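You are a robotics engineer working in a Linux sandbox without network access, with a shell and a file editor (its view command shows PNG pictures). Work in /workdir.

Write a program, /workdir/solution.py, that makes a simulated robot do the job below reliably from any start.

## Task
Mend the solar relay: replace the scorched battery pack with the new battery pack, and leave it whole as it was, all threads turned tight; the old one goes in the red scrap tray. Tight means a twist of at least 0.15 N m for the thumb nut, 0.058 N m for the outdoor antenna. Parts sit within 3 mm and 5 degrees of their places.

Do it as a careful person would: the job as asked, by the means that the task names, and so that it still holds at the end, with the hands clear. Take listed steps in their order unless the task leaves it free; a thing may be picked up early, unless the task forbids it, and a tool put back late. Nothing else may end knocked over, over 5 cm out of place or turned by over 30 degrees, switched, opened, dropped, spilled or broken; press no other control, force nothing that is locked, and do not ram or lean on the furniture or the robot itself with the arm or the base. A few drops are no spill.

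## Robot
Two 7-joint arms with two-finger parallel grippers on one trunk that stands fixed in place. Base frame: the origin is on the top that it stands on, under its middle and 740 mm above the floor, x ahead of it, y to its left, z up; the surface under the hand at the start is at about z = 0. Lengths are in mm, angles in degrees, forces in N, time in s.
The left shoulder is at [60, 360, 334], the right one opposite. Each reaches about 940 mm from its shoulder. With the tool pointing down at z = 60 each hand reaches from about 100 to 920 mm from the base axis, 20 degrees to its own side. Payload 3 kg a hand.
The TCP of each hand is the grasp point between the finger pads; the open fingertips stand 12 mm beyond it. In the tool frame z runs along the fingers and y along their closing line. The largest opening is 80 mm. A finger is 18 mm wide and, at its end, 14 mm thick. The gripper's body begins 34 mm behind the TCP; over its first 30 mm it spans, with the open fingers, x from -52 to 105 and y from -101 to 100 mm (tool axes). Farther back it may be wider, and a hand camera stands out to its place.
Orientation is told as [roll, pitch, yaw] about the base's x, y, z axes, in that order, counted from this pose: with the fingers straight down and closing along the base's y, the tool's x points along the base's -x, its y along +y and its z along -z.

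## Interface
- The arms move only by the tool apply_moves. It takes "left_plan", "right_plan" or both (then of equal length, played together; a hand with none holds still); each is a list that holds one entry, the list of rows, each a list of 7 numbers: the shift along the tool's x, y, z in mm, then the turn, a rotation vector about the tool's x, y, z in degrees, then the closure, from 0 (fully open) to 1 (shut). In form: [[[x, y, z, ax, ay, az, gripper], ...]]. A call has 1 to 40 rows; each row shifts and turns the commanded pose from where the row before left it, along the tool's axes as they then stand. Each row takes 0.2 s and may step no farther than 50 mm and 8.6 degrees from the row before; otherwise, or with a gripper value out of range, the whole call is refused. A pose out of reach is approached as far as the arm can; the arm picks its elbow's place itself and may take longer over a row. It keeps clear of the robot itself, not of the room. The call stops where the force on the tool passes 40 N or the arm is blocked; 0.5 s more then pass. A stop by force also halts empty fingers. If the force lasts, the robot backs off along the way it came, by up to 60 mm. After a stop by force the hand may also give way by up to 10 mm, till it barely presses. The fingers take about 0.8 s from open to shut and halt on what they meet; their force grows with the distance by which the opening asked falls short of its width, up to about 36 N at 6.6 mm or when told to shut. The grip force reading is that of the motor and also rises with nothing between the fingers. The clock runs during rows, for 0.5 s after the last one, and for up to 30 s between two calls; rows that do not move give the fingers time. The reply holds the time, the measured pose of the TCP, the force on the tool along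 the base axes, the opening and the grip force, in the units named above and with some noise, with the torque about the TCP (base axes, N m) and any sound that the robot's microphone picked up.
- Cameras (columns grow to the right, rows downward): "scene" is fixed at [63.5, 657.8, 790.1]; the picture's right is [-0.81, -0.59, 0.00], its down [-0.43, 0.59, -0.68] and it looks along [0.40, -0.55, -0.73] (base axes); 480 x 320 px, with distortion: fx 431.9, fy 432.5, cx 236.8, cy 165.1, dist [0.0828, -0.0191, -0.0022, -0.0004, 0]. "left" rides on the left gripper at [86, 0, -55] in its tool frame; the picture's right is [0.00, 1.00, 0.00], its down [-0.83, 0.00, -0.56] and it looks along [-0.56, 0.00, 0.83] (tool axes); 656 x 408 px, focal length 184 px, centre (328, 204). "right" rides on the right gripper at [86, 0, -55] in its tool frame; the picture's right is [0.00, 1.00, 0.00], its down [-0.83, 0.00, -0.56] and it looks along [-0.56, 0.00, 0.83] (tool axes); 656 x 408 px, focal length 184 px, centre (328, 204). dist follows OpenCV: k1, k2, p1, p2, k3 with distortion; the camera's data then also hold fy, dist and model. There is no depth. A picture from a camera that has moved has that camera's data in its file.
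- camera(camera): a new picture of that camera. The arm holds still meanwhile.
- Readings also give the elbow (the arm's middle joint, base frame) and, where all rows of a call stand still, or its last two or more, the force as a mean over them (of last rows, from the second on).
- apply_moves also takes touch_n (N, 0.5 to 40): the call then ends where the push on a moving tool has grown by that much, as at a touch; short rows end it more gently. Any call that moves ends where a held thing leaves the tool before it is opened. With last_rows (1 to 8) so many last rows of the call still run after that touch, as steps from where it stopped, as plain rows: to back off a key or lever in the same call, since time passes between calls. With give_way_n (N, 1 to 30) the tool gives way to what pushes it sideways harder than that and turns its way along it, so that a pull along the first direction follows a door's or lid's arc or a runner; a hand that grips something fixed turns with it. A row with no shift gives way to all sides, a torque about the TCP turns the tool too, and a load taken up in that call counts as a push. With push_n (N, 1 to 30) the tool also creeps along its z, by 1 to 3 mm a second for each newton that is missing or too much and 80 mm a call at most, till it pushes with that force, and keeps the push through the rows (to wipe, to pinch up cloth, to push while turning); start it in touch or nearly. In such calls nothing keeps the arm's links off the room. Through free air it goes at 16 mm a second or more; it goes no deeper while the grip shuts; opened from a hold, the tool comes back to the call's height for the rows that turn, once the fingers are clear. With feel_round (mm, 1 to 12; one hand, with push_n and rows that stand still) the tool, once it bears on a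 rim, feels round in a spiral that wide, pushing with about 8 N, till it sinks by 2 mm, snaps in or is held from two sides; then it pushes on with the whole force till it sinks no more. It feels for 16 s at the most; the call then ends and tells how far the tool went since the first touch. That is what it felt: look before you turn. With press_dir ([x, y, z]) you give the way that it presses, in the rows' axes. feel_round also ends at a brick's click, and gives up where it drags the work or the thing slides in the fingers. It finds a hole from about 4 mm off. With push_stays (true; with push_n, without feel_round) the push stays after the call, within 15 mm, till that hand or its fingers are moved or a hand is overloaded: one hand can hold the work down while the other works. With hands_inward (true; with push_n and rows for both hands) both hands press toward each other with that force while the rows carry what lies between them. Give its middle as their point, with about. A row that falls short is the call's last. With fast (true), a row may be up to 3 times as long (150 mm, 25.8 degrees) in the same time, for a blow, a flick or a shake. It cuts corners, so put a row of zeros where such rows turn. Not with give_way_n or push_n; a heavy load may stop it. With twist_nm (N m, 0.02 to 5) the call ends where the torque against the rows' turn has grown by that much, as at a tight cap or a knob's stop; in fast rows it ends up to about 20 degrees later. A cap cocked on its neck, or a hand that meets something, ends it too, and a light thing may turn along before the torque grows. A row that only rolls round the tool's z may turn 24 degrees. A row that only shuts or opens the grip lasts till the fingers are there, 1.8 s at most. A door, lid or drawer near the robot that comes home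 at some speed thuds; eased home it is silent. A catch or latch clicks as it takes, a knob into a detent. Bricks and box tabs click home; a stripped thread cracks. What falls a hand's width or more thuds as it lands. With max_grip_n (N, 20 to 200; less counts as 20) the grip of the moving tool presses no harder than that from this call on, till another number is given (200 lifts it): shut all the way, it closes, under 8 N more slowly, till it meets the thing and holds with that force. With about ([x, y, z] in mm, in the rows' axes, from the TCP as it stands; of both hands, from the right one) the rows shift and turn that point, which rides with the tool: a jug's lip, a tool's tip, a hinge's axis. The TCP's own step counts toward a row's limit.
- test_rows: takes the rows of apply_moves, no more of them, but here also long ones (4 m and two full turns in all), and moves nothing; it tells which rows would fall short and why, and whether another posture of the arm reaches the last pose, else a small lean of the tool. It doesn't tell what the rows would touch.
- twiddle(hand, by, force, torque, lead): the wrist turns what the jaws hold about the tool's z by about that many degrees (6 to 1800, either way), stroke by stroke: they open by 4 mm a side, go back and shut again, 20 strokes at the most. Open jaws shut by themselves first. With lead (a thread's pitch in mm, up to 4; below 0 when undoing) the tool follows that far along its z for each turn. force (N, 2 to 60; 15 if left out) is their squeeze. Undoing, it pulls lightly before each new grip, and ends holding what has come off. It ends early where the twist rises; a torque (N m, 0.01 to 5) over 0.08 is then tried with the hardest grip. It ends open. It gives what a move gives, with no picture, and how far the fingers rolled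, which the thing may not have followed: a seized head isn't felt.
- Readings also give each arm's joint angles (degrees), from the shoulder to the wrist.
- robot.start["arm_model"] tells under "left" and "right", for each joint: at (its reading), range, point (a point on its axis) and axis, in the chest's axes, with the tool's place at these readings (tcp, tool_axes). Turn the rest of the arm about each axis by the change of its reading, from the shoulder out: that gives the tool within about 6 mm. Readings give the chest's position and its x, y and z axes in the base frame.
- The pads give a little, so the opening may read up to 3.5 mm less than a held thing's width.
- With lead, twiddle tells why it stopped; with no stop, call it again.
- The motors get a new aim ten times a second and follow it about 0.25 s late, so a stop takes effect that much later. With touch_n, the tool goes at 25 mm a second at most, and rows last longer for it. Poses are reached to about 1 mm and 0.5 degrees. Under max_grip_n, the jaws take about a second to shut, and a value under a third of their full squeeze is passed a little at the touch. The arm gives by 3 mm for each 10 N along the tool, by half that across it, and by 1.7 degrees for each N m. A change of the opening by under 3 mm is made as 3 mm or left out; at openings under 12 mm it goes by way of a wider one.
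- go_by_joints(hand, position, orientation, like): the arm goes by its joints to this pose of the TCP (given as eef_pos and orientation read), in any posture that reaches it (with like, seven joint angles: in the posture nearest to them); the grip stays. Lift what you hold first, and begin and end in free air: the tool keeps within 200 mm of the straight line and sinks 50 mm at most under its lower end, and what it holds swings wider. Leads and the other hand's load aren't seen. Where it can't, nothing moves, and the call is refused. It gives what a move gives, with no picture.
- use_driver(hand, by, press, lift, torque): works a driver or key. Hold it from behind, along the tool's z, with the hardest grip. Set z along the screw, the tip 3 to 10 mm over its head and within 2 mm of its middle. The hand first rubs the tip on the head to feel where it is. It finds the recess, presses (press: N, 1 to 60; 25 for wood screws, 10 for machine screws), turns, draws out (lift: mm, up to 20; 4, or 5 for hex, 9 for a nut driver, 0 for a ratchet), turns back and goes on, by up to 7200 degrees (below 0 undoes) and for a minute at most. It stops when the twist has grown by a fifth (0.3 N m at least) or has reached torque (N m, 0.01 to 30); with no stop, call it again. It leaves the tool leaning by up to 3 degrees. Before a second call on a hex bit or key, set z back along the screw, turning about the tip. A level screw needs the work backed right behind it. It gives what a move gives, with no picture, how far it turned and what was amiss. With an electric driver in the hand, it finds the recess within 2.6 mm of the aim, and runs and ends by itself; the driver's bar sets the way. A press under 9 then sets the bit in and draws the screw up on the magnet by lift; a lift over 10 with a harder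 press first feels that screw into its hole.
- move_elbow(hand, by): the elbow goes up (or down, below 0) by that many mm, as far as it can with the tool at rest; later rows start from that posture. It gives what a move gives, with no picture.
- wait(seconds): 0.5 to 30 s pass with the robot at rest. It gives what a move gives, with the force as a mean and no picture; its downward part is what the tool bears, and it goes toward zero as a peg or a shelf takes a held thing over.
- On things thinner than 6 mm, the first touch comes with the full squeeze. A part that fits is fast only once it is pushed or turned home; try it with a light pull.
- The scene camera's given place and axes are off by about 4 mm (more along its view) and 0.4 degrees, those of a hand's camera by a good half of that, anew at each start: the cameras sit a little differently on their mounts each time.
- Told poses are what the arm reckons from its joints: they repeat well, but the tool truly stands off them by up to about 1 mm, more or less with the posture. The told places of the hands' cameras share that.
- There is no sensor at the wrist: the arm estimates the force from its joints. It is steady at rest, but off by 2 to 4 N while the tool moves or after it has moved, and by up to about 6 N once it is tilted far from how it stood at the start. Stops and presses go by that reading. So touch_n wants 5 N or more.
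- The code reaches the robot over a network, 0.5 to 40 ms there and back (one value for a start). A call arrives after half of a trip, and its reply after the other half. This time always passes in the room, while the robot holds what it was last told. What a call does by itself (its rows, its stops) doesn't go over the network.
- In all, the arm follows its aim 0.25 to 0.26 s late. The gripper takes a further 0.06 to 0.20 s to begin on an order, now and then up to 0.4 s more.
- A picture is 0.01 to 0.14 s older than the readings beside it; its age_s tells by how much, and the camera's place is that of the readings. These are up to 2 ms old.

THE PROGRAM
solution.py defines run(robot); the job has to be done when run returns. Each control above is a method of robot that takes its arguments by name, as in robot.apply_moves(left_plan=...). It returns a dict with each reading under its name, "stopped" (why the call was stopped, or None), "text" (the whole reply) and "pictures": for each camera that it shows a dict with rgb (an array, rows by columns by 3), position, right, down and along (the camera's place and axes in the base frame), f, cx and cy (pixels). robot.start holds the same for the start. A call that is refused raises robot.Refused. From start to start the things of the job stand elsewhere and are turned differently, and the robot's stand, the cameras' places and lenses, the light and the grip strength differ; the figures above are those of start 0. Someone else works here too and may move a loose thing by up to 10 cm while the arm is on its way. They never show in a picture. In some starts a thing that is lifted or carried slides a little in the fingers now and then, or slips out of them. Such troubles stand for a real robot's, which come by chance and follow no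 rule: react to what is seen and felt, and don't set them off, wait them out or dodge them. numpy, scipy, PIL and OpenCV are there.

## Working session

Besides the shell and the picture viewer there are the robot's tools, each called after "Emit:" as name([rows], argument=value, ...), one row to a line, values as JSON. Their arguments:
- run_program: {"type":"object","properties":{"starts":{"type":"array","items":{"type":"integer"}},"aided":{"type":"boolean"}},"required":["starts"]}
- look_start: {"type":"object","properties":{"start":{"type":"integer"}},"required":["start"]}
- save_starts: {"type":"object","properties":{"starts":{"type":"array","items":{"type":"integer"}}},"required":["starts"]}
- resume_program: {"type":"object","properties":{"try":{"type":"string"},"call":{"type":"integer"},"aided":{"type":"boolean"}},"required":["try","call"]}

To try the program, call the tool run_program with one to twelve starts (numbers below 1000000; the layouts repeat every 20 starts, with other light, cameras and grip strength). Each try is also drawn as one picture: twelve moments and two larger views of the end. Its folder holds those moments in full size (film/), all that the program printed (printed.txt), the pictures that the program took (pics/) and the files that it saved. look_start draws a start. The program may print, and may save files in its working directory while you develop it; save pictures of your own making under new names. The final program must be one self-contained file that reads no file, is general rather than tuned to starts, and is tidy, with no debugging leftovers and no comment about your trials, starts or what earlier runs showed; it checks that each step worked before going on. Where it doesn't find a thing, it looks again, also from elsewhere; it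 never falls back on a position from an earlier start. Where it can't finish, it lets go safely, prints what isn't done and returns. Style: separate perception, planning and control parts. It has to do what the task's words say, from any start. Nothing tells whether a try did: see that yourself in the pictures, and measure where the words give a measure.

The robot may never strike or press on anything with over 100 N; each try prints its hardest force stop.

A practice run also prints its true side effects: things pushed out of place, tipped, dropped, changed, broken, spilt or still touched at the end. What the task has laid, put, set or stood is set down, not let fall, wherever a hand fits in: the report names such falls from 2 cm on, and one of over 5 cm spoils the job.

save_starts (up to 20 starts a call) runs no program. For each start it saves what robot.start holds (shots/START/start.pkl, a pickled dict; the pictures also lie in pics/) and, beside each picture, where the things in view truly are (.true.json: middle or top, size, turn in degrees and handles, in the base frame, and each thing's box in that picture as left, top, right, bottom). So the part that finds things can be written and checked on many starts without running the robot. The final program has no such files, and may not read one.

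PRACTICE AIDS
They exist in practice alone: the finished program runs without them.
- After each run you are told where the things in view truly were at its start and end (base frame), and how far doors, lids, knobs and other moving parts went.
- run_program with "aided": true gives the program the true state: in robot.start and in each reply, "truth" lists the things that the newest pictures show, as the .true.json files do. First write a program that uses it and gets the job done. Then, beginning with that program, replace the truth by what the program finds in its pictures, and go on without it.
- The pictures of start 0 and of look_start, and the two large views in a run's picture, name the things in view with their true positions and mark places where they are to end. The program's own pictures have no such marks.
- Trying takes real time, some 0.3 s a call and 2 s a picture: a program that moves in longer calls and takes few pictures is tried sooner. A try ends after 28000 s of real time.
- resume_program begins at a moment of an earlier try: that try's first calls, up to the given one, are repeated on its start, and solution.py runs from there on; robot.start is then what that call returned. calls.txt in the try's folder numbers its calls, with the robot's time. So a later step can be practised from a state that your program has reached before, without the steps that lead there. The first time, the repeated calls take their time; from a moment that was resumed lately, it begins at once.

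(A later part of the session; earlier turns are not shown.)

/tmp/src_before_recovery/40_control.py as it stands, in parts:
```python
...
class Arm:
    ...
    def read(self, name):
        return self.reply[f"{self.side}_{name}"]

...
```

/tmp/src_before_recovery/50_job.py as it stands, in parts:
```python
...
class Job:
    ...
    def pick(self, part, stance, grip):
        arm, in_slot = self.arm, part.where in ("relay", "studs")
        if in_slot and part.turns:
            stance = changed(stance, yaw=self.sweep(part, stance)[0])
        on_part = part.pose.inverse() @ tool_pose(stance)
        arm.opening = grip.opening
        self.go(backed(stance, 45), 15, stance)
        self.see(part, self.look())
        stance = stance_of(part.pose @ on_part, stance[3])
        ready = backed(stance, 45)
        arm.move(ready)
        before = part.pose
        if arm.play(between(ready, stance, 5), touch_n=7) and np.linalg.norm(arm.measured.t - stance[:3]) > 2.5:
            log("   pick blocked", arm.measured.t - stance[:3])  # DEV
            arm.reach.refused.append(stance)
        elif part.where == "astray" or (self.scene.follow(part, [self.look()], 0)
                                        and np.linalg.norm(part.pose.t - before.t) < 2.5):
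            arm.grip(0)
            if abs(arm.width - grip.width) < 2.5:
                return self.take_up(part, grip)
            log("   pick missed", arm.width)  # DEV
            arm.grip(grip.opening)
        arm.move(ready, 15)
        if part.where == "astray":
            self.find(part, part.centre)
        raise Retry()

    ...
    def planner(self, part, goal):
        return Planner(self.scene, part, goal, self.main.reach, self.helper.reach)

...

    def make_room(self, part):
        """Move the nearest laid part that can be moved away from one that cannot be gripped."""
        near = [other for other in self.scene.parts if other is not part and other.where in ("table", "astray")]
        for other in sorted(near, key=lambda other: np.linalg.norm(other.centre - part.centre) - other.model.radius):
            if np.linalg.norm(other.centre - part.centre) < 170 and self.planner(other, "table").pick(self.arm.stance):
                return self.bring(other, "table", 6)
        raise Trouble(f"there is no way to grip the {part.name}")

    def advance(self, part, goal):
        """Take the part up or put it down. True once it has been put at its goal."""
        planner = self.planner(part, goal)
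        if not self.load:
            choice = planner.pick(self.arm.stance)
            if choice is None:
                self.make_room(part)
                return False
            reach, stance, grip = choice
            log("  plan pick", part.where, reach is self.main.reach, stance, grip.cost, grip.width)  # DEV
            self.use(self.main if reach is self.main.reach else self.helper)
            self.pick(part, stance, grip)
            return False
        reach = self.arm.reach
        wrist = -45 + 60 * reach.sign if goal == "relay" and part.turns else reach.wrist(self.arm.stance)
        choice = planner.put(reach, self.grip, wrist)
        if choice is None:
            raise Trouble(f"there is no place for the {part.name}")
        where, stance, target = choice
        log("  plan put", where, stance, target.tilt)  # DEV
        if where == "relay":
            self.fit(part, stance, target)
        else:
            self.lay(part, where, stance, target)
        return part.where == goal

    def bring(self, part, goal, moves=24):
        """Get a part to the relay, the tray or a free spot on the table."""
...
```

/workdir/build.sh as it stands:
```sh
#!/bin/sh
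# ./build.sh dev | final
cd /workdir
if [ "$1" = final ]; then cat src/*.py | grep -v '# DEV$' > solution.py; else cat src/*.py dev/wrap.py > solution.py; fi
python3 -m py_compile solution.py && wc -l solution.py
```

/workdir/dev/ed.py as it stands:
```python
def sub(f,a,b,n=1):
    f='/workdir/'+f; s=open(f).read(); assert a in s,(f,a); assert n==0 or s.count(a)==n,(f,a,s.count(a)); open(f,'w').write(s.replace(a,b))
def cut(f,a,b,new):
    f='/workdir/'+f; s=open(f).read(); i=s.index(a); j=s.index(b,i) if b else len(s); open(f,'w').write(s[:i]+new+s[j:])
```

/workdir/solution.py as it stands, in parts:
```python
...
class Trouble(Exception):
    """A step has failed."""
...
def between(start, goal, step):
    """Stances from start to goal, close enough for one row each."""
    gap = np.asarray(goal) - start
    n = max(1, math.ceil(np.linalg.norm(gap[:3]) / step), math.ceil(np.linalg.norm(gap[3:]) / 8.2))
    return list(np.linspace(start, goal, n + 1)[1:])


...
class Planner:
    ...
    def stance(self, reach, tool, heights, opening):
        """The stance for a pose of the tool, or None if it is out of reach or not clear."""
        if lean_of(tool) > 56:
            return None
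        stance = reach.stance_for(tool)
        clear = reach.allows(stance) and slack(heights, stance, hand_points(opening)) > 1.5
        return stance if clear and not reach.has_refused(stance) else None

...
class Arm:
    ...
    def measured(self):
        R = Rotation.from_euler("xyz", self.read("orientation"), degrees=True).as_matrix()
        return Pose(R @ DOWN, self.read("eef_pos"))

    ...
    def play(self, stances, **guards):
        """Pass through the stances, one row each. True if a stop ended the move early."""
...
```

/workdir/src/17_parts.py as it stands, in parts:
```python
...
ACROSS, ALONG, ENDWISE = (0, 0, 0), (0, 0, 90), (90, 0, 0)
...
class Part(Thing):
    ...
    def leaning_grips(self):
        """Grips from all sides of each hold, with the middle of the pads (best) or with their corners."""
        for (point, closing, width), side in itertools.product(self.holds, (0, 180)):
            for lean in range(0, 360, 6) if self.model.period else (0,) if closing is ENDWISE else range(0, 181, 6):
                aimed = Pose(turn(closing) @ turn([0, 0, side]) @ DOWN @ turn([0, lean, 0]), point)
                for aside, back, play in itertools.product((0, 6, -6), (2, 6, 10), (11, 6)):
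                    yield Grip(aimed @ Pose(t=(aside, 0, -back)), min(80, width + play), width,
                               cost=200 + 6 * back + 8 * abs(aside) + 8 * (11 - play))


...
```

```bash
cd /workdir && cat src/24_table.py src/26_scene.py
```

```text
CELL = 4.0
CORNER = np.array([-100.0, -700.0])
CELLS = np.mgrid[:250, :375].transpose(1, 2, 0) * CELL + CORNER


def cell_values(raster, points):
    index = np.clip(np.rint((points[..., :2] - CORNER) / CELL), 0, np.array(raster.shape) - 1).astype(int)
    return raster[index[..., 0], index[..., 1]]


def grown(raster, by):
    size = 2 * round(by / CELL) + 1
    return cv2.dilate(raster, cv2.getStructuringElement(cv2.MORPH_ELLIPSE, (size, size)) if size > 3 else None)


def tops(thing):
    """Raster of how high a thing stands over the table."""
    near = np.linalg.norm(CELLS - thing.centre[:2], axis=-1) < thing.model.radius + CELL
    sky = np.r_[thing.centre[:2], 1e5]
    rays = unit(np.c_[CELLS[near], np.zeros(near.sum())] - sky)
    reach = np.min([solid.hit(thing.pose.inverse() @ sky, rays @ thing.pose.R)[0]
                    for solid in thing.model.solids], axis=0)
    raster = np.zeros(CELLS.shape[:2], np.float32)
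    raster[near] = np.maximum(sky[2] + reach * rays[:, 2], 0)
    return raster


def surroundings(wood):
    """Raster of the robot's own posts, of the wall behind the table and of what may stand beside it."""
    raster = np.max([tops(fixture) for fixture in FIXTURES], axis=0)
    sides = np.flatnonzero(wood.sum(0) > 25)
    raster[:, :sides[0]] = raster[:, sides[-1]:] = 320
    raster[np.flatnonzero(wood.sum(1) > 20)[-1] - 3:] = 2000
    return raster


def height_map(things, around):
    """Raster of how high anything stands over the table, a little oversize."""
    raster = np.max([around, *[grown(tops(thing), 4) if thing.model is LEAFLET else tops(thing)
                               for thing in things]], axis=0)
    return grown(raster + np.float32(3) * (raster > 0), 4)


def plausibility(thing, surface):
    """How likely a thing lies as it does on a raster of heights: it is neither sunk in nor left to fall."""
    points = thing.pose @ thing.model.skin
    sunk = (points[:, 2] < cell_values(-grown(-surface, 4), points) - 3).mean()
    feet = points[points[:, 2] < cell_values(grown(surface, 4), points) + 2.5] - thing.centre
    borne = len(feet) > 0 and (feet @ ring(1, 0).T).max(0).min() > -2
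    return (1 if borne else 0.75) * (1 - sunk) ** 2


def bare_wood(views):
    """Raster of the table top: true where some picture shows bare wood."""
    points = np.dstack([CELLS, np.zeros(CELLS.shape[:2])])
    seen = [look_up(view, cv2.blur(view.fit[WOOD], (3, 3)) * usable_pixels(view, [], HAND), points) for view in views]
    wood = (np.max(seen, axis=0) > 0.5).astype(np.uint8)
    return cv2.morphologyEx(wood, cv2.MORPH_OPEN, np.ones((3, 3), np.uint8)) > 0


def find_leaflet(wood, views):
    """The standing leaflet hides a strip of wood, with bare wood before it and at both ends."""
    along = np.linspace(-200, 200, 21)
    hidden = np.array([(x, y, 0) for x in along for y in (-90, -70, -40)])
    before = np.array([(x, -103, 0) for x in along])
    beside = np.array([(x, y, 0) for x in (-220, 220) for y in (-100, -90, -75)])
    places = CELLS[110:230:2, 50:300:2].reshape(-1, 2)
    best, pose = 0.0, None
    for yaw in range(-130, -49, 2):
        share = [cell_values(wood, places[:, None] + (Pose.flat(0, 0, 0, yaw) @ points)[:, :2]).mean(1)
                 for points in (hidden, before, beside)]
        score = (1 - share[0]) ** 2 * share[1] * (0.2 + 0.8 * share[2])
        if score.max() > best:
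            best, pose = score.max(), Pose.flat(*places[score.argmax()], 0, yaw)
    if best < 0.35:
        return None
    return fit_pose([Thing("leaflet", LEAFLET, pose)], views, reaches=(12, 8, 5, 3)).things[0]


FOUND = 0.3
TIPS = [(0, 0, 0), (22, 0, 0), (-22, 0, 0), (0, 22, 0), (0, -22, 0), (0, 45, 0), (0, -45, 0)]


def best(*fits):
    return max(fits, key=lambda fit: fit.quality)


def settled(part, pose, floor):
    """The pose in which a part comes to rest on a floor if it is let go a little tipped."""
    way = part.ways[part.way_of(pose)]
    yaw = Pose(pose.R @ way.T).yaw
    return Pose.flat(*(pose @ part.model.centre)[:2], floor, yaw) @ resting(part.model, way)


def is_sure(fit):
    return fit.quality > 0.5 or (fit.quality > FOUND and fit.edges > 0.7)


class Scene:
    """What is believed to be where; pictures keep it up to date."""

    def __init__(self):
        self.wood = self.around = self.leaflet = None
        self.base, self.tray = Thing("relay", BASE, Pose()), Thing("tray", TRAY, Pose())
        self.parts = relay_parts()
        self.old_pack, self.new_pack = self.parts[-2:]
        self.new_pack.where = "table"
        self.place_relay(Pose())

    def relay(self):
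        """The base with the parts on it, the one that shows most first."""
        fitted = [part for part in self.parts if part.where == "relay"]
        return sorted([self.base, *fitted], key=lambda thing: thing.model is not COVER)

    def things(self, *without):
        everything = [self.leaflet, self.tray, self.base, *[part for part in self.parts if part.where]]
        return [thing for thing in everything if thing not in without]

    def heights(self, *without):
        return height_map(self.things(*without), self.around)

    def place_relay(self, pose):
        self.base.pose = Pose.flat(*pose.t[:2], 0, pose.yaw)
        for part in self.parts:
            if part.where == "relay":
                part.pose = self.base.pose @ part.slot

    def update(self, body, fit):
        """Take over the place and yaw that a fit gives a resting body."""
        thing, period = body[0], body[0].model.period
        if self.base in body:
            self.place_relay(fit.things[body.index(self.base)].pose)
        elif thing.pose.tilt > 1:
            thing.pose = fit.pose
        else:
            turned = wrap(fit.pose.yaw - thing.pose.yaw, period) if period else 0
            thing.pose = Pose.flat(*fit.pose.t[:2], thing.pose.t[2], thing.pose.yaw + turned)

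    def survey(self, views):
        """Find everything in pictures of the whole table. False if something is missing."""
        self.wood = bare_wood(views)
        self.leaflet = find_leaflet(self.wood, views)
        if self.leaflet is None:
            return False
        self.around = surroundings(self.wood)
        relay, mount, middle = self.relay(), views[0].mount, np.array([400, 50])
        trials = []
        for fit in search(relay, views, [self.leaflet], middle, 520):
            mount.error = Pose()
            trials.append((fit_mount(fit.things, views, [self.leaflet]), mount.error))
        fit, mount.error = max(trials, key=lambda trial: trial[0].quality, default=(None, Pose()))
        log("survey", [round(float(f.quality), 2) for f, _ in trials], mount.vector())  # DEV
        if fit is None or fit.quality < FOUND:
            return False
        self.update(relay, fit)
        self.leaflet = fit_pose([self.leaflet], views, relay).things[0]
        known = [self.leaflet, *relay]
        for thing in (self.tray, self.new_pack):
            fits = search([thing], views, known, middle, 520)
            log("survey", thing.name, [round(float(f.quality), 2) for f in fits])  # DEV
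            if not fits or fits[0].quality < FOUND:
                return False
            self.update([thing], fits[0])
            known.append(thing)
        return True

    def calibrate(self, views):
        """Fit a camera's mount and the relay's pose together."""
        relay = self.relay()
        fit = fit_mount(relay, views, self.things(*relay))
        log("calibrate", fit.quality, views[0].mount.vector())  # DEV
        views[0].mount.known = fit.quality > 0.55
        if views[0].mount.known:
            self.update(relay, fit)
        return views[0].mount.known

    def follow(self, thing, views, span=130):
        """Bring a resting thing's pose up to date, searching if it has been moved. False if it isn't seen."""
        body = self.relay() if thing in self.relay() else [thing]
        others = self.things(*body)
        fit = fit_pose(body, views, others)
        if thing in (self.old_pack, self.new_pack) and body == [thing] and thing.pose.tilt < 1:
            fit = best(fit, fit_pose([thing.at(fit.pose @ Pose.flat(0, 0, 0, 180))], views, others))
        if not is_sure(fit) and span and thing.pose.tilt < 1:
            log("  weak", thing.name, fit.quality)  # DEV
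            found = best(fit, *search(body, views, others, body[0].pose.t, span))
            fit = found if found.quality > 1.3 * fit.quality else fit
        report("follow", body[0].name, fit, body[0])  # DEV
        if fit.quality < FOUND:
            return False
        self.update(body, fit)
        return True

    def review(self, views, missing):
        """Update all resting things that these pictures show well, but for a missing one."""
        for thing in [self.base, self.tray, *[part for part in self.parts if part.where == "table"]]:
            if thing is not missing and sum(np.linalg.norm(view.camera.t - thing.centre) < 380
                                            and view.contains(view.project(thing.centre), 30) for view in views) > 1:
                self.follow(thing, views)

    def follow_held(self, part, view):
        """Measure how a part sits in the fingers; it is left as believed where the picture doesn't tell."""
        others, axes = self.things(part), view.hand.pose.R
        spread = IN_HAND if part.model.period else ROUND_IN_HAND
        fit = fit_pose([part], [view], others, spread, axes)
        if fit.edges < 0.65:
            log("  weak held", part.name, fit.quality, fit.edges)  # DEV
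            lower = [part.at(part.pose.shifted(z=-z)) for z in (4, 8, 13)]
            slid = best(*[fit_pose([guess], [view], others, spread, axes) for guess in lower])
            fit = slid if slid.quality > 1.2 * fit.quality else fit
        report("held", part.name, fit, part)  # DEV
        if fit.edges > 0.5 and fit.area > 0.3:
            part.pose = fit.pose

    def locate(self, part, views, middle, span):
        """Find a part however it has come to lie: in its slot, on something level or propped up. False if unseen."""
        others = self.things(part)
        surface = np.max([tops(thing) for thing in others if thing is not self.leaflet], axis=0)
        props = grown(surface, part.model.radius)

        def on_surface(places):
            return places + np.outer(cell_values(surface, places), (0, 0, 1))

        def on_props(places):
            return np.vstack([places[cell_values(props, places) > z] + (0, 0, z) for z in range(0, 80, 8)])

        def rate(fits):
            """Of poses that fit alike, those that are borne, level and upright are the likelier."""
            for fit in fits:
                tipped = min(abs(fit.pose.tilt - Pose(way).tilt) for way in part.ways) > 1.5
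                fit.quality *= plausibility(fit.things[0], surface) * 0.9 ** (tipped + (fit.pose.tilt > 45))
            return sorted(fits, key=lambda fit: -fit.quality)

        ways = [resting(part.model, way) for way in part.ways]
        fits = rate(search([part], views, others, middle, span, ways, on_surface, tries=round(4 + 90 / part.model.radius)))
        guesses = [fit.things for fit in fits[:4]] + ([[part]] if part.where else [])
        fits += rate([fit_pose(guess, views, others, FREE) for guess in guesses])
        for yaw in (0, 180):
            home = self.base.pose @ part.slot @ Pose.flat(0, 0, part.turns * PITCH, yaw)
            fits.append(fit_pose([part.at(home)], views, others, SEATED))
        if best(*fits).quality < 0.5 and len(on_props(square(middle, span, 8))):
            ways = [resting(part.model, turn(tip) @ way) for way in part.ways for tip in TIPS]
            fits += rate(search([part], views, others, middle, span, ways, on_props, FREE))
        fit = best(*fits)
        log("  cands", *[f"{f.quality:.2f}@{f.things[0].centre.round().astype(int).tolist()}t{f.pose.tilt:.0f}" for f in sorted(fits, key=lambda f: -f.quality)[:4]])  # DEV
        report("locate", part.name, fit, part)  # DEV
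        if fit.quality < FOUND:
            return False
        self.settle(part, fit.pose)
        return True

    def settle(self, part, pose):
        """Note a part's pose, turned as little as its symmetry allows, and tell from it where the part is."""
        if part.model.period == 180:
            pose = min(pose, pose @ Pose.flat(0, 0, 0, 180), key=lambda p: -p.R[:, 0] @ part.pose.R[:, 0])
        elif not part.model.period and 3 < pose.tilt < 177:
            if part.model is SLEEVE and pose.tilt > 90:
                pose = flipped(pose)
            pose = pose @ Pose.flat(0, 0, 0, math.degrees(math.atan2(pose.R[2, 1], pose.R[2, 0])))
        in_slot = (self.base.pose @ part.slot).inverse() @ pose
        in_tray = self.tray.pose.inverse() @ pose @ part.model.centre
        turned = abs(wrap(in_slot.yaw, 180)) if part.model.period else 0
        if np.linalg.norm(in_slot.t[:2]) < 3.5 and max(in_slot.tilt, turned) < 6 and pose.t[2] < STUD_TOP:
            part.where = "studs"
        elif part is self.old_pack and (np.abs(in_tray) < (62, 42, 26)).all() and abs(wrap(pose.tilt, 90)) < 12:
            part.where = "tray"
        elif pose.tilt < 4 and abs(pose.t[2]) < 1.5:
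            part.where, pose = "table", settled(part, pose, 0)
        else:
            part.where = "astray"
        part.pose = pose
        log("  settled", part.where, pose.t, pose.tilt)  # DEV

    def is_seated(self, part, views):
        fit = fit_pose([part], views, self.things(part), SEATED, reaches=(4, 3, 2, 2))
        report("seated", part.name, fit, part)  # DEV
        turned = abs(fit.move.yaw) if part.model.period else 0
        return (fit.quality > FOUND and np.linalg.norm(fit.pose.t - part.pose.t) < 2.5
                and max(turned, fit.pose.tilt) < 4)

    def relay_is_flat(self, view):
        relay = self.relay()
        fit = fit_pose(relay, [view], self.things(*relay), LOOSE)
        report("flat", relay[0].name, fit, relay[0])  # DEV
        return fit.quality > FOUND and fit.pose.tilt < 1.5 and fit.pose.t[2] - relay[0].pose.t[2] < 2
```

```bash
cd /workdir && cat dev/plan.py dev/synth.py dev/x_drop.py dev/drops.sh dev/ev.sh dev/ed.py dev/wrap.py
```

```text
import json,glob,time,sys
for f in sorted(glob.glob('src/*.py')): exec(open(f).read())
def log(*a): pass
np.set_printoptions(precision=0,suppress=True)
EXTRA={(2,'red scrap tray'):(330,-200,-90),(18,'red scrap tray'):(291,-341,-60),(19,'new battery pack'):(147,80,-10)}
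def layout(s):
    tr={}
    for c in ('scene','left','right'):
        for t in json.load(open(f'shots/{s}/pics/000_{c}.true.json'))['things']:
            if 'centre' in t: tr[t['name']]=(*t['centre'][:2],t['yaw'])
    P=lambda n:(lambda v:Pose.flat(v[0],v[1],0,v[2]))(tr.get(n) or EXTRA[s,n])
    sc=Scene(); sc.leaflet=Thing('leaflet',LEAFLET,P('leaflet')); sc.tray.pose=P('red scrap tray'); sc.new_pack.pose=P('new battery pack'); sc.place_relay(P('relay base'))
    sc.wood=(np.abs(CELLS[...,1]-50)<560)&(CELLS[...,0]>0)&(CELLS[...,0]<700); sc.around=surroundings(sc.wood); sc.wood&=sc.heights()==0
    return sc
class A:
    def __init__(s,side): s.reach=Reach(side); s.side=side; s.stance=s.reach.rest
def job(s):
    j=Job.__new__(Job); j.scene=layout(s); j.arms=[A('left'),A('right')]; j.choose_arms(); j.arm=j.main; return j
def sim(j,p,g):
    out=''
    for k in range(5):
        c=j.planner(p,g).pick(j.main.stance)
        if c is None: return out+f' NOPICK({p.name},{g})'
        r,st,gr=c
        if p.turns and p.where=='relay': sw=j.sweep(p,st); out+=f' sw{sw[1]-sw[0]:.0f}'
        p.where='hand'; c=j.planner(p,g).put(r,gr,r.wrist(st))
        if c is None: return out+f' NOPUT({p.name},{g})'
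        w,s2,t=c
        if w!=g or r is not j.main.reach or gr.cost or t.tilt>1: out+=f" [{p.name}>{w} {'M' if r is j.main.reach else 'H'} c{gr.cost:.0f} w{gr.width} lean{st[4:]}{s2[4:]} t{t.tilt:.0f}]"
        elif g=='table': out+=f' {np.linalg.norm(t.t-j.scene.base.pose.t):.0f}'
        p.pose=t if w=='relay' else settled(p,t,4*(w=='tray')); p.where=w if p.pose.tilt<1 else 'astray'
        if p.where==g: return out
    return out+' LOOP'
def one(s):
    j=job(s); sc=j.scene; out=f'{s} {j.main.side}'; t0=time.time()
    for p,g in [(p,'table') for p in sc.parts[:-2]]+[(sc.old_pack,'tray')]+[(p,'relay') for p in [sc.new_pack]+sc.parts[:-2][::-1]]:
        out+=sim(j,p,g)
        if p is sc.old_pack:
            h=sc.heights(); im=cv2.applyColorMap(np.uint8(np.clip(np.sqrt(h)*16,0,255)),cv2.COLORMAP_JET)[20:215,50:310][::-1,::-1]; im=cv2.putText(im.copy(),str(s),(5,190),0,.6,(255,255,255),2)
    return out+f' {time.time()-t0:.1f}s',im
if __name__=='__main__':
    from multiprocessing import Pool
    R=Pool(4).map(one,range(20)); ims=[r[1] for r in R]; print('\n'.join(r[0] for r in R))
    cv2.imwrite('pics/m.png',np.vstack([np.hstack(ims[i:i+5]) for i in range(0,20,5)]))
# synthetic landings -> planner chain
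exec(open('/workdir/dev/vis.py').read())
from multiprocessing import Pool
from scipy.optimize import minimize
import collections
def log(*a): pass
ORDER=[0,1,2,3,4,5,6,7,8,9,7,6,5,4,3,2,1,0]
def dense(model):
    P=[model.skin]
    for s in model.solids:
        for f in s.faces:
            if np.linalg.norm(f-f.mean(0),axis=1).max()>8: P+= [np.random.default_rng(0).dirichlet(np.ones(len(f))*.5,int(np.linalg.norm(np.cross(f,np.roll(f,-1,0)).sum(0))/25)+1)@f]
    return np.vstack(P)-model.centre
def drop(part,surface,xy,R0):
    pts=dense(part.model)
    def z(a): p=pts@(turn([a[0],a[1],0])@R0).T+(*xy,0); return (cell_values(surface,p)-p[:,2]).max()
    a=np.zeros(2); cur=z(a)
    for st in (2,1,.5):
        for _ in range(40):
            c=min(((z(a+st*d),tuple(a+st*d)) for d in ring(1,0,n=16)[:,:2]))
            if c[0]<cur-1e-3: cur,a=c[0],np.array(c[1])
            else: break
    R=turn([*a,0])@R0
    return Pose(R,np.r_[xy,cur]-R@part.model.centre)
def make(case):
    d,s,seed=case; rng=np.random.default_rng(seed); j=step(d,s); sc=j.scene
    for a in j.arms: a.reach=Reach(a.side)
    for p,q in zip(sc.parts,relay_parts()): p.__dict__.update({k:v for k,v in q.__dict__.items() if k not in('pose','where')})
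    part=sc.parts[ORDER[s-1]]; goal='table' if s<9 else 'tray' if s==9 else 'relay'
    o=sc.things(part); surface=np.max([tops(t) for t in o if t is not sc.leaflet],0)
    tgt=sc.base.centre[:2] if s>9 else rng.normal(size=2)*100+part.centre[:2]
    for _ in range(50):
        xy=part.centre[:2]+unit(tgt-part.centre[:2])*rng.uniform(5,70)+rng.normal(size=2)*10
        k=0 if rng.random()<(.25 if part.model is ANTENNA else .7) else rng.integers(len(part.ways))
        if part.model is COVER: k=0
        pose=drop(part,surface,xy,turn([0,0,part.pose.yaw+rng.normal()*(15 if not k else 180)])@part.ways[k])
        t=part.at(pose); feet=(pose@part.model.skin); 
        if plausibility(t,surface)>.9 and t.centre[2]<(90 if s<4 or s>15 else 60) and (part.model is COVER or cell_values(grown(surface,4),feet).max()<feet[:,2].max()+40): break
    else: return None
    sc.settle(part,pose); return j,part,goal
def one(case):
    m=make(case)
    if not m: return case,'skip','',''
    j,part,goal=m; sc=j.scene; desc=f'{part.name} {part.where} inbase {(sc.base.pose.inverse()@part.centre).round().astype(int).tolist()} tilt {part.pose.tilt:.0f}'; chain=[]; t0=time.time()
    for _ in range(5):
        if part.where==goal: return case,'ok',desc,chain
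        pl=j.planner(part,goal); c=pl.pick(j.arm.stance)
        if c is None: return case,'nogrip',desc,chain
        reach,stance,grip=c; part.where='hand'; c=j.planner(part,goal).put(reach,grip,reach.wrist(stance))
        if c is None: return case,'noput',desc,chain
        where,st2,target=c; chain.append(f'{np.hypot(*stance[4:]):.0f}>{np.hypot(*st2[4:]):.0f}:{where[:3]}{target.tilt:.0f}')
        if where=='table': sc.settle(part,settled(part,target,0))
        else: part.where=where
    return case,'loop',desc,chain
if __name__=='__main__':
    steps=list(map(int,sys.argv[1].split(','))); n=int(sys.argv[2])
    cases=[(d,s,1000*i+s+37*k) for i,d in enumerate(sorted(glob.glob('runs/035_*'))) for s in steps for k in range(n)]
    with Pool(2) as p: R=p.map(one,cases,1)
    cnt=collections.defaultdict(collections.Counter)
    for c,r,desc,ch in R: cnt[c[1]][r]+=1
    for s in cnt: print(s,relay_parts()[ORDER[s-1]].name,dict(cnt[s]))
    for c,r,desc,ch in sorted(R,key=lambda r:r[2]):
        if r not in('ok','skip') or len(sys.argv)>3: print(c[0][-3:],c[1],c[2],r,desc,*ch[:3])

import random as _rd
DROP_P, DROP_STEPS, DROP_ROWS = 0.3, None, (3, 16)
_drop = dict(left=None, step=0, job=None, rng=None)
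_take_up, _play = Job.take_up, Arm.play
def _taken(job, part, grip):
    _drop['job'] = job
    if _drop['rng'] is None: _drop['rng'] = _rd.Random(str(PROXY.start['right_eef_pos']) + str(PROXY.start['left_eef_pos']) + SALT)
    _drop['left'] = None
    if _drop['step'] != _step[0]:
        _drop['step'] = _step[0]
        if (_step[0] in DROP_STEPS) if DROP_STEPS else _drop['rng'].random() < DROP_P:
            _drop['left'] = _drop['rng'].randint(*DROP_ROWS)
    _take_up(job, part, grip)
def _played(arm, stances, **g):
    job = _drop['job']
    if job and job.load and _drop['left'] is not None and not g:
        k = _drop['left']
        if k < len(stances):
            _drop['left'] = None
            part = stances[:k + 3]
            rows, arm.commanded = arm._rows(part); arm.stance = np.array(part[-1], float)
            for r in rows[k:]: r[6] = max(0, 1 - (arm.width + 8) / 80)
            rows += [[0] * 6 + [rows[-1][6]]] * 3
            arm.reply = arm.robot.apply_moves(**{f'{arm.side}_plan': [rows]})
            log('DROP', job.load.name, 'from', part[k][:3])
            raise Lost()
        _drop['left'] -= len(stances)
    return _play(arm, stances, **g)
Job.take_up, Arm.play = _taken, _played
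SALT = ''
#!/bin/sh
# steps with a drop, condensed
for d in "$@"; do echo "--- $d"; awk '/^=====/{s=$2;p=0} /^DROP|^LOST/{if(!p)printf "\nS%s ",s;p=1} p&&/^DROP/{printf "%s ",$0} p&&/^   locate/{sub(/.* q /,"q");sub(/ e .*\] -?[0-9.]+ tilt/," t");printf "{%s} ",$0} p&&/settled/{printf "%s ",$2} p&&/plan pick/{printf "pick(c%s) ",$(NF-1)} p&&/plan put/{printf "put(%s t%d) ",$3,$NF} p&&/^(RETRY|LOST|BLOCKED|NOT SEATED|== make)|pick (blocked|missed)/{printf "%s ",($1=="pick"?$2:$1)} /TROUBLE|Error/{printf "\n!! S%s %s",s,$0}END{print ""}' $d/log.txt | grep -v '^$' | cut -c1-${W:-420}; done
#!/bin/sh
# notable events of a run
for d in "$@"; do echo "--- $d"; awk '/^=====/{s=$0;p=0} /RETRY|LOST|BLOCKED|TROUBLE|NOT SEATED|locate|settled (astray|studs)|refused|pick (blocked|missed)|make room|REFUSED|  twist |felt|  weak [^h]|Traceback|thud|crack/{if(!p){print s;p=1};print substr($0,1,170)}' $d/log.txt | uniq | head -${N:-24}; done
def sub(f,a,b,n=1):
    f='/workdir/'+f; s=open(f).read(); assert a in s,(f,a); assert n==0 or s.count(a)==n,(f,a,s.count(a)); open(f,'w').write(s.replace(a,b))
def cut(f,a,b,new):
    f='/workdir/'+f; s=open(f).read(); i=s.index(a); j=s.index(b,i) if b else len(s); open(f,'w').write(s[:i]+new+s[j:])


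# ---- development only ----
import pickle as _pk, time as _tm
_LOG = open('log.txt', 'w')
def log(*a):
    print(*[np.round(x, 1).tolist() if isinstance(x, np.ndarray) else round(float(x), 2) if isinstance(x, (float, np.floating)) else x for x in a], file=_LOG); _LOG.flush()
_NAMES = {'relay': 'relay base', 'cover': 'solar cover', 'tray': 'red scrap tray', 'new pack': 'new batt', 'old pack': 'scorched', 'board': 'board', 'sleeve': 'sleeve', 'clamp': 'clamp', 'thumb nut': 'thumb nut', 'antenna': 'antenna'}
_HALF = {'relay': 38, 'cover': 37.5, 'tray': 12, 'new pack': 10, 'old pack': 10, 'board': 6, 'sleeve': 7, 'clamp': 7.5, 'thumb nut': 8, 'antenna': 48}
def report(tag, name, fit, thing):
    c = fit.pose @ (0, 0, _HALF[name]); out = []
    ts = [t for t in PROXY.truth or [] if _NAMES[name] in t['name'] and 'centre' in t]
    if ts:
        t = min(ts, key=lambda t: np.linalg.norm(c - t['centre']))
        out = ['ERR', c - t['centre'], round(wrap(fit.pose.yaw - t['yaw'], thing.model.period), 1) if thing.model.period else '-', 'tilt', t['tilt']]
    log('  ', tag, name, 'q', fit.quality, 'e', fit.edges, 'n', fit.count, 'moved', fit.pose.t - thing.pose.t, round(fit.move.yaw, 1), 'tilt', round(fit.pose.tilt, 1), *out)
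def snapshot(job, view):
    s = job.scene
    PROXY.pics[-1].update(mount=(view.mount.error.R, view.mount.error.t), base=(s.base.pose.R, s.base.pose.t), tray=(s.tray.pose.R, s.tray.pose.t), leaflet=s.leaflet and (s.leaflet.pose.R, s.leaflet.pose.t), parts=[(p.where, p.pose.R, p.pose.t) for p in s.parts])
    _pk.dump(PROXY.pics, open('pics.pkl', 'wb'))
class _Proxy:
    def __init__(s, r):
        s.r = r; s.start = r.start; s.Refused = r.Refused; s.n = 0; s.last = r.start; s.truth = r.start.get('truth', []); s.pics = []
    def __getattr__(s, name):
        f = getattr(s.r, name)
        def call(**k):
            try: rep = f(**k); s.n += 1
            except s.Refused as e: log('REFUSED', name, str(e)[:300]); raise
            if 'truth' in rep: s.truth = rep['truth']
            if name == 'camera':
                h = k['camera']; p = rep['pictures'][h]
                s.pics.append(dict(n=s.n, side=h, position=list(p['position']), truth=rep.get('truth'), pos=s.last.get(h+'_eef_pos'), ori=s.last.get(h+'_orientation'), w=s.last.get(h+'_grip_width')))
                log(f'#{s.n} pic {len(s.pics) - 1}')
            elif name == 'test_rows':
                log(f'#{s.n} test', '' if 'fall short' not in rep['text'] else rep['text'][:400])
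            else:
                s.last = rep
                h = k.get('hand') or ('left' if 'left_plan' in k else 'right' if 'right_plan' in k else getattr(s, 'h', 'right')); s.h = h
                ex = [x[:200].replace("the force on the tool changed by as much as was asked; the commanded pose now lies on the row's line, as far along as the tool got", 'TOUCH') for x in rep['text'].split('\n') if not x.startswith(('clock', 'left_', 'right_', 'chest', 'left joints', 'right joints'))]
                log(f'#{s.n}', name[:2], h[0], rep['clock'], *rep[h+'_eef_pos'], '|', *rep[h+'_orientation'], 'F', *rep.get(h+'_mean force', rep[h+'_contact_force']), 'T', rep[h+'_wrist_torque'][2], 'w', rep[h+'_grip_width'], 'J', round(rep[h+'_joint angles'][2]), round(rep[h+'_joint angles'][6]), *[f'{a[:5]}={b}' for a, b in k.items() if 'plan' not in a and a != 'hand'], *ex)
            return rep
        return call
import io as _io, base64 as _b64, zlib as _zl
RESUME = None
class _Pk(_pk.Pickler):
    def persistent_id(s, o):
        if isinstance(o, _Proxy): return 'PROXY'
        if isinstance(o, Model):
            return next((k for k, v in globals().items() if v is o), None)
        if isinstance(o, type) and globals().get(o.__name__) is o: return o.__name__
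class _Un(_pk.Unpickler):
    def persistent_load(s, k): return globals()[k]
_bring, _step = Job.bring, [0]
def _brought(job, part, goal, *a):
    if a: log('== make room', part.name); return _bring(job, part, goal, *a)
    _step[0] += 1
    if RESUME and _step[0] < RESUME[0]: return
    f = _io.BytesIO()
    for a in job.arms: a.reply = {k: v for k, v in a.reply.items() if k not in ('pictures', 'arm_model', 'truth')}
    _Pk(f).dump(job.__dict__)
    _pk.dump((_step[0], PROXY.n, _b64.b64encode(_zl.compress(f.getvalue()))), open(f'step{_step[0]}.pkl', 'wb'))
    log('=====', _step[0], part.name, goal, 'call', PROXY.n, 't', round(PROXY.last['clock']))
    _bring(job, part, goal)
Job.bring = _brought
_run = run
def run(robot):
    global PROXY
    PROXY = _Proxy(robot)
    if RESUME:
        PROXY.n = RESUME[1]
        def init(job, robot):
            _init(job, PROXY_DUMMY()); job.__dict__.update(_Un(_io.BytesIO(_zl.decompress(_b64.b64decode(RESUME[2])))).load())
            fresh = relay_parts(); job.scene.around = surroundings(job.scene.wood)
            for a in job.arms: a.reach = Reach(a.side)
            for p, q in zip(job.scene.parts, fresh): p.__dict__.update({k: v for k, v in q.__dict__.items() if k not in ('pose', 'where') and (k not in p.__dict__ or k in ('height', 'opening', 'width', 'yaws', 'turns', 'torque', 'ways', 'holds'))})
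        _init = Job.__init__
        class PROXY_DUMMY:
            start = {f'{h}_{k}': v for h in ('left', 'right') for k, v in dict(eef_pos=[500, 0, 300], orientation=[0, 0, 0], grip_width=80, **{'joint angles': [0] * 7}).items()}
            Refused = robot.Refused
        Job.__init__ = init; Job.survey = Job.choose_arms = lambda job: None
    try:
        _run(PROXY)
    except Exception:
        import traceback; log(traceback.format_exc()); raise
```

```bash
cd /workdir && python3 - <<'E'
exec(open('dev/ed.py').read())
sub('src/17_parts.py','''        for (point, closing, width), side in itertools.product(self.holds, (0, 180)):
            for lean in range(0, 360, 6) if self.model.period else (0,) if closing is ENDWISE else range(0, 181, 6):
''','''        for (point, closing, width), side in itertools.product(self.holds, (0, 180)):
            most = 354 if self.model.period else 0 if closing == ENDWISE else 180
            for lean in range(0, most + 1, 6):
''')
E
OMP_NUM_THREADS=1 timeout 500 python3 dev/plan.py
```

```text
0 right sw284 133 sw284 154 sw284 154 254 150 161 167 211 7.6s
1 right sw284 162 sw284 143 sw284 166 260 187 107 217 271 7.3s
2 right sw284 144 sw284 140 sw284 171 278 269 116 154 180 6.0s
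3 right sw108 164 sw284 182 sw284 173 257 188 140 238 442 7.3s
4 right sw284 134 sw284 156 sw284 171 335 238 163 234 234 7.5s
5 right sw284 138 sw284 159 sw284 164 215 159 136 152 232 [new pack>table H c0 w37.4 lean[-0.  0.][-0.  0.] t0] 8.7s
6 right sw284 134 sw284 164 sw284 164 277 241 133 101 184 [new pack>table M c100 w37.4 lean[-0.  0.][-0.  0.] t0] 7.6s
7 left sw284 129 sw284 158 sw284 164 524 207 171 106 235 [old pack>tray M c0 w37.4 lean[-0.  0.][ -0. -14.] t14] 6.2s
8 right sw284 134 sw284 153 sw284 167 231 271 141 148 294 [new pack>table M c0 w37.4 lean[-0.  0.][-0.  0.] t0] 9.8s
9 left sw284 134 sw284 155 sw284 166 326 213 153 149 153 [new pack>table H c0 w37.4 lean[-0.  0.][-0.  0.] t0] 10.7s
10 left sw284 175 sw284 141 sw284 128 370 196 155 98 174 8.8s
11 right sw284 129 sw284 121 sw284 157 203 172 140 152 205 6.5s
12 right sw284 140 sw284 132 sw284 166 542 206 152 204 282 7.4s
13 right sw284 135 sw284 154 sw284 167 519 128 159 159 213 [old pack>tray M c0 w37.4 lean[-0.  0.][-0. 14.] t14] 6.2s
14 left sw284 144 sw284 129 sw284 151 223 273 121 147 273 10.1s
15 right sw284 175 sw284 167 sw284 169 264 177 144 107 261 [new pack>table M c100 w37.4 lean[-0.  0.][-0.  0.] t0] 9.0s
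16 left sw284 136 sw284 165 sw284 167 384 195 132 101 222 7.0s
17 right sw284 144 sw284 130 sw284 163 256 188 99 119 178 [old pack>tray M c0 w37.4 lean[-0.  0.][ -0. -24.] t24] 3.7s
18 right sw284 136 sw284 164 sw284 178 261 199 141 178 119 [old pack>tray M c0 w37.4 lean[-0.  0.][ -0. -24.] t24] 6.1s
19 right sw284 167 sw284 163 sw284 169 312 328 98 107 227 3.3s
```

```bash
cd /workdir && OMP_NUM_THREADS=1 timeout 570 python3 dev/synth.py 1,2,3,4,5,6,7,8,9,10,11,12,13,14,15,16,17,18 1
```

```text
(no output)
```

```bash
cd /workdir && python3 - <<'E'
exec(open('dev/ed.py').read())
cut('src/50_job.py','    def make_room(self, part):','    def advance(self','''    def make_room(self, part, goal):
        """Move a laid part that keeps the hand from gripping this one."""
        near = [other for other in self.scene.parts if other is not part and other.where in ("table", "astray")
                and np.linalg.norm(other.centre - part.centre) < 170 + other.model.radius]
        near.sort(key=lambda other: np.linalg.norm(other.centre - part.centre) - other.model.radius)
        for count in range(1, len(near) + 1):
            with self.scene.without(near[:count]):
                helps = self.planner(part, goal).pick(self.arm.stance)
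            for other in near[:count][::-1] if helps else ():
                if self.planner(other, "table").pick(self.arm.stance):
                    return self.bring(other, "table", 6)
        raise Trouble(f"there is no way to grip the {part.name}")

''')
sub('src/50_job.py','self.make_room(part)','self.make_room(part, goal)')
sub('src/26_scene.py','''    def heights(self, *without):''','''    @contextlib.contextmanager
    def without(self, parts):
        """The scene as it would be with these parts gone."""
        places = [part.where for part in parts]
        for part in parts:
            part.where = None
        yield
        for part, where in zip(parts, places):
            part.where = where

    def heights(self, *without):''')
sub('src/50_job.py','''        if arm.play(between(ready, stance, 5), touch_n=7) and np.linalg.norm(arm.measured.t - stance[:3]) > 2.5:
''','''        touched = arm.play(between(ready, stance, 5), touch_n=7)
        if touched and np.linalg.norm(arm.measured.t - stance[:3]) > (5 if part.where == "astray" else 2.5):
''')
E
./build.sh dev; cat dev/x_drop.py >> solution.py; echo "DROP_STEPS=(1,18,5,14); DROP_ROWS=(3,14)" >> solution.py; python3 -m py_compile solution.py; cat dev/resume.py dev/landings.py
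```

```text
2162 solution.py
import sys,pickle,subprocess
r=pickle.load(open(f'{sys.argv[1]}/step{sys.argv[2]}.pkl','rb'))
subprocess.run(['./build.sh','dev']); s=open('solution.py').read().replace('RESUME = None',f'RESUME = {r!r}'); open('solution.py','w').write(s); print('call',r[1])
exec(open('/workdir/dev/vis.py').read())
import re
TN={'thumb nut':'thumb nut','sleeve':'sleeve','antenna':'antenna','cover':'solar cover','board':'board','clamp':'clamp','old pack':'scorched','new pack':'new batt'}
def landings(d):
    try: P=pickle.load(open(d+'/pics.pkl','rb'))
    except Exception: return
    ev=None; step=0; pos=None
    for l in open(d+'/log.txt'):
        if l.startswith('====='): step=int(l.split()[1]) if l.split()[1].isdigit() else step+1
        m=re.match(r'#\d+ ap . [\d.]+ (\S+) (\S+) (\S+)',l)
        if m: pos=np.array(list(map(float,m.groups())))
        if l.startswith('DROP'): kind='inj'
        if l.startswith('LOST'): ev=(l[5:].strip(),step,pos,locals().get('kind','real'),[]); kind='real'
        m=re.match(r'#\d+ pic (\d+)',l)
        if m and ev:
            ev[4].append(int(m[1]))
            if len(ev[4])==3:
                name,step,at,k,pics=ev; ev=None
                if pics[-1]>=len(P) or 'parts' not in P[pics[-1]]: continue
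                ts=[t for i in pics for t in P[i]['truth'] or [] if TN[name] in t['name'] and 'centre' in t]
                others=[np.array(t) for (w,R,t),q in zip(P[pics[-1]]['parts'],relay_parts()) if q.name==name and w]
                ts=[t for t in ts if all(np.linalg.norm((t['centre']-o)[:2])>6 for o in others)]
                yield d,name,step,k,at,pics,(ts[-1] if ts else None),Pose(*P[pics[-1]]['base'])
if __name__=='__main__':
    R=[r for d in sys.argv[1:] for r in landings(d)]
    for d,name,step,k,at,pics,t,base in sorted(R,key=lambda r:(r[1],r[2])):
        print(d[5:].replace('_start',':'),name,'S%d'%step,k,'z%d'%at[2],*(['inbase',(base.inverse()@t['centre']).round().astype(int).tolist(),'d%d'%np.linalg.norm((t['centre']-at)[:2]),'tilt',t['tilt']] if t else ['unseen']))
```

```bash
cd /workdir && sed -i 's/if (_step\[0\] in DROP_STEPS) if DROP_STEPS else _drop\[.rng.\].random() < DROP_P:/if _drop["rng"].random() < DROP_P or _step[0] in (DROP_STEPS or ()):/' dev/x_drop.py && grep -n "DROP_P" dev/x_drop.py && ./build.sh dev; cat dev/x_drop.py >> solution.py; echo "DROP_P=0.22; DROP_STEPS=(1,18); DROP_ROWS=(3,14)" >> solution.py; python3 -m py_compile solution.py
```

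```text
3:DROP_P, DROP_STEPS, DROP_ROWS = 0.3, None, (3, 16)
12:        if _drop["rng"].random() < DROP_P or _step[0] in (DROP_STEPS or ()):
2162 solution.py
```

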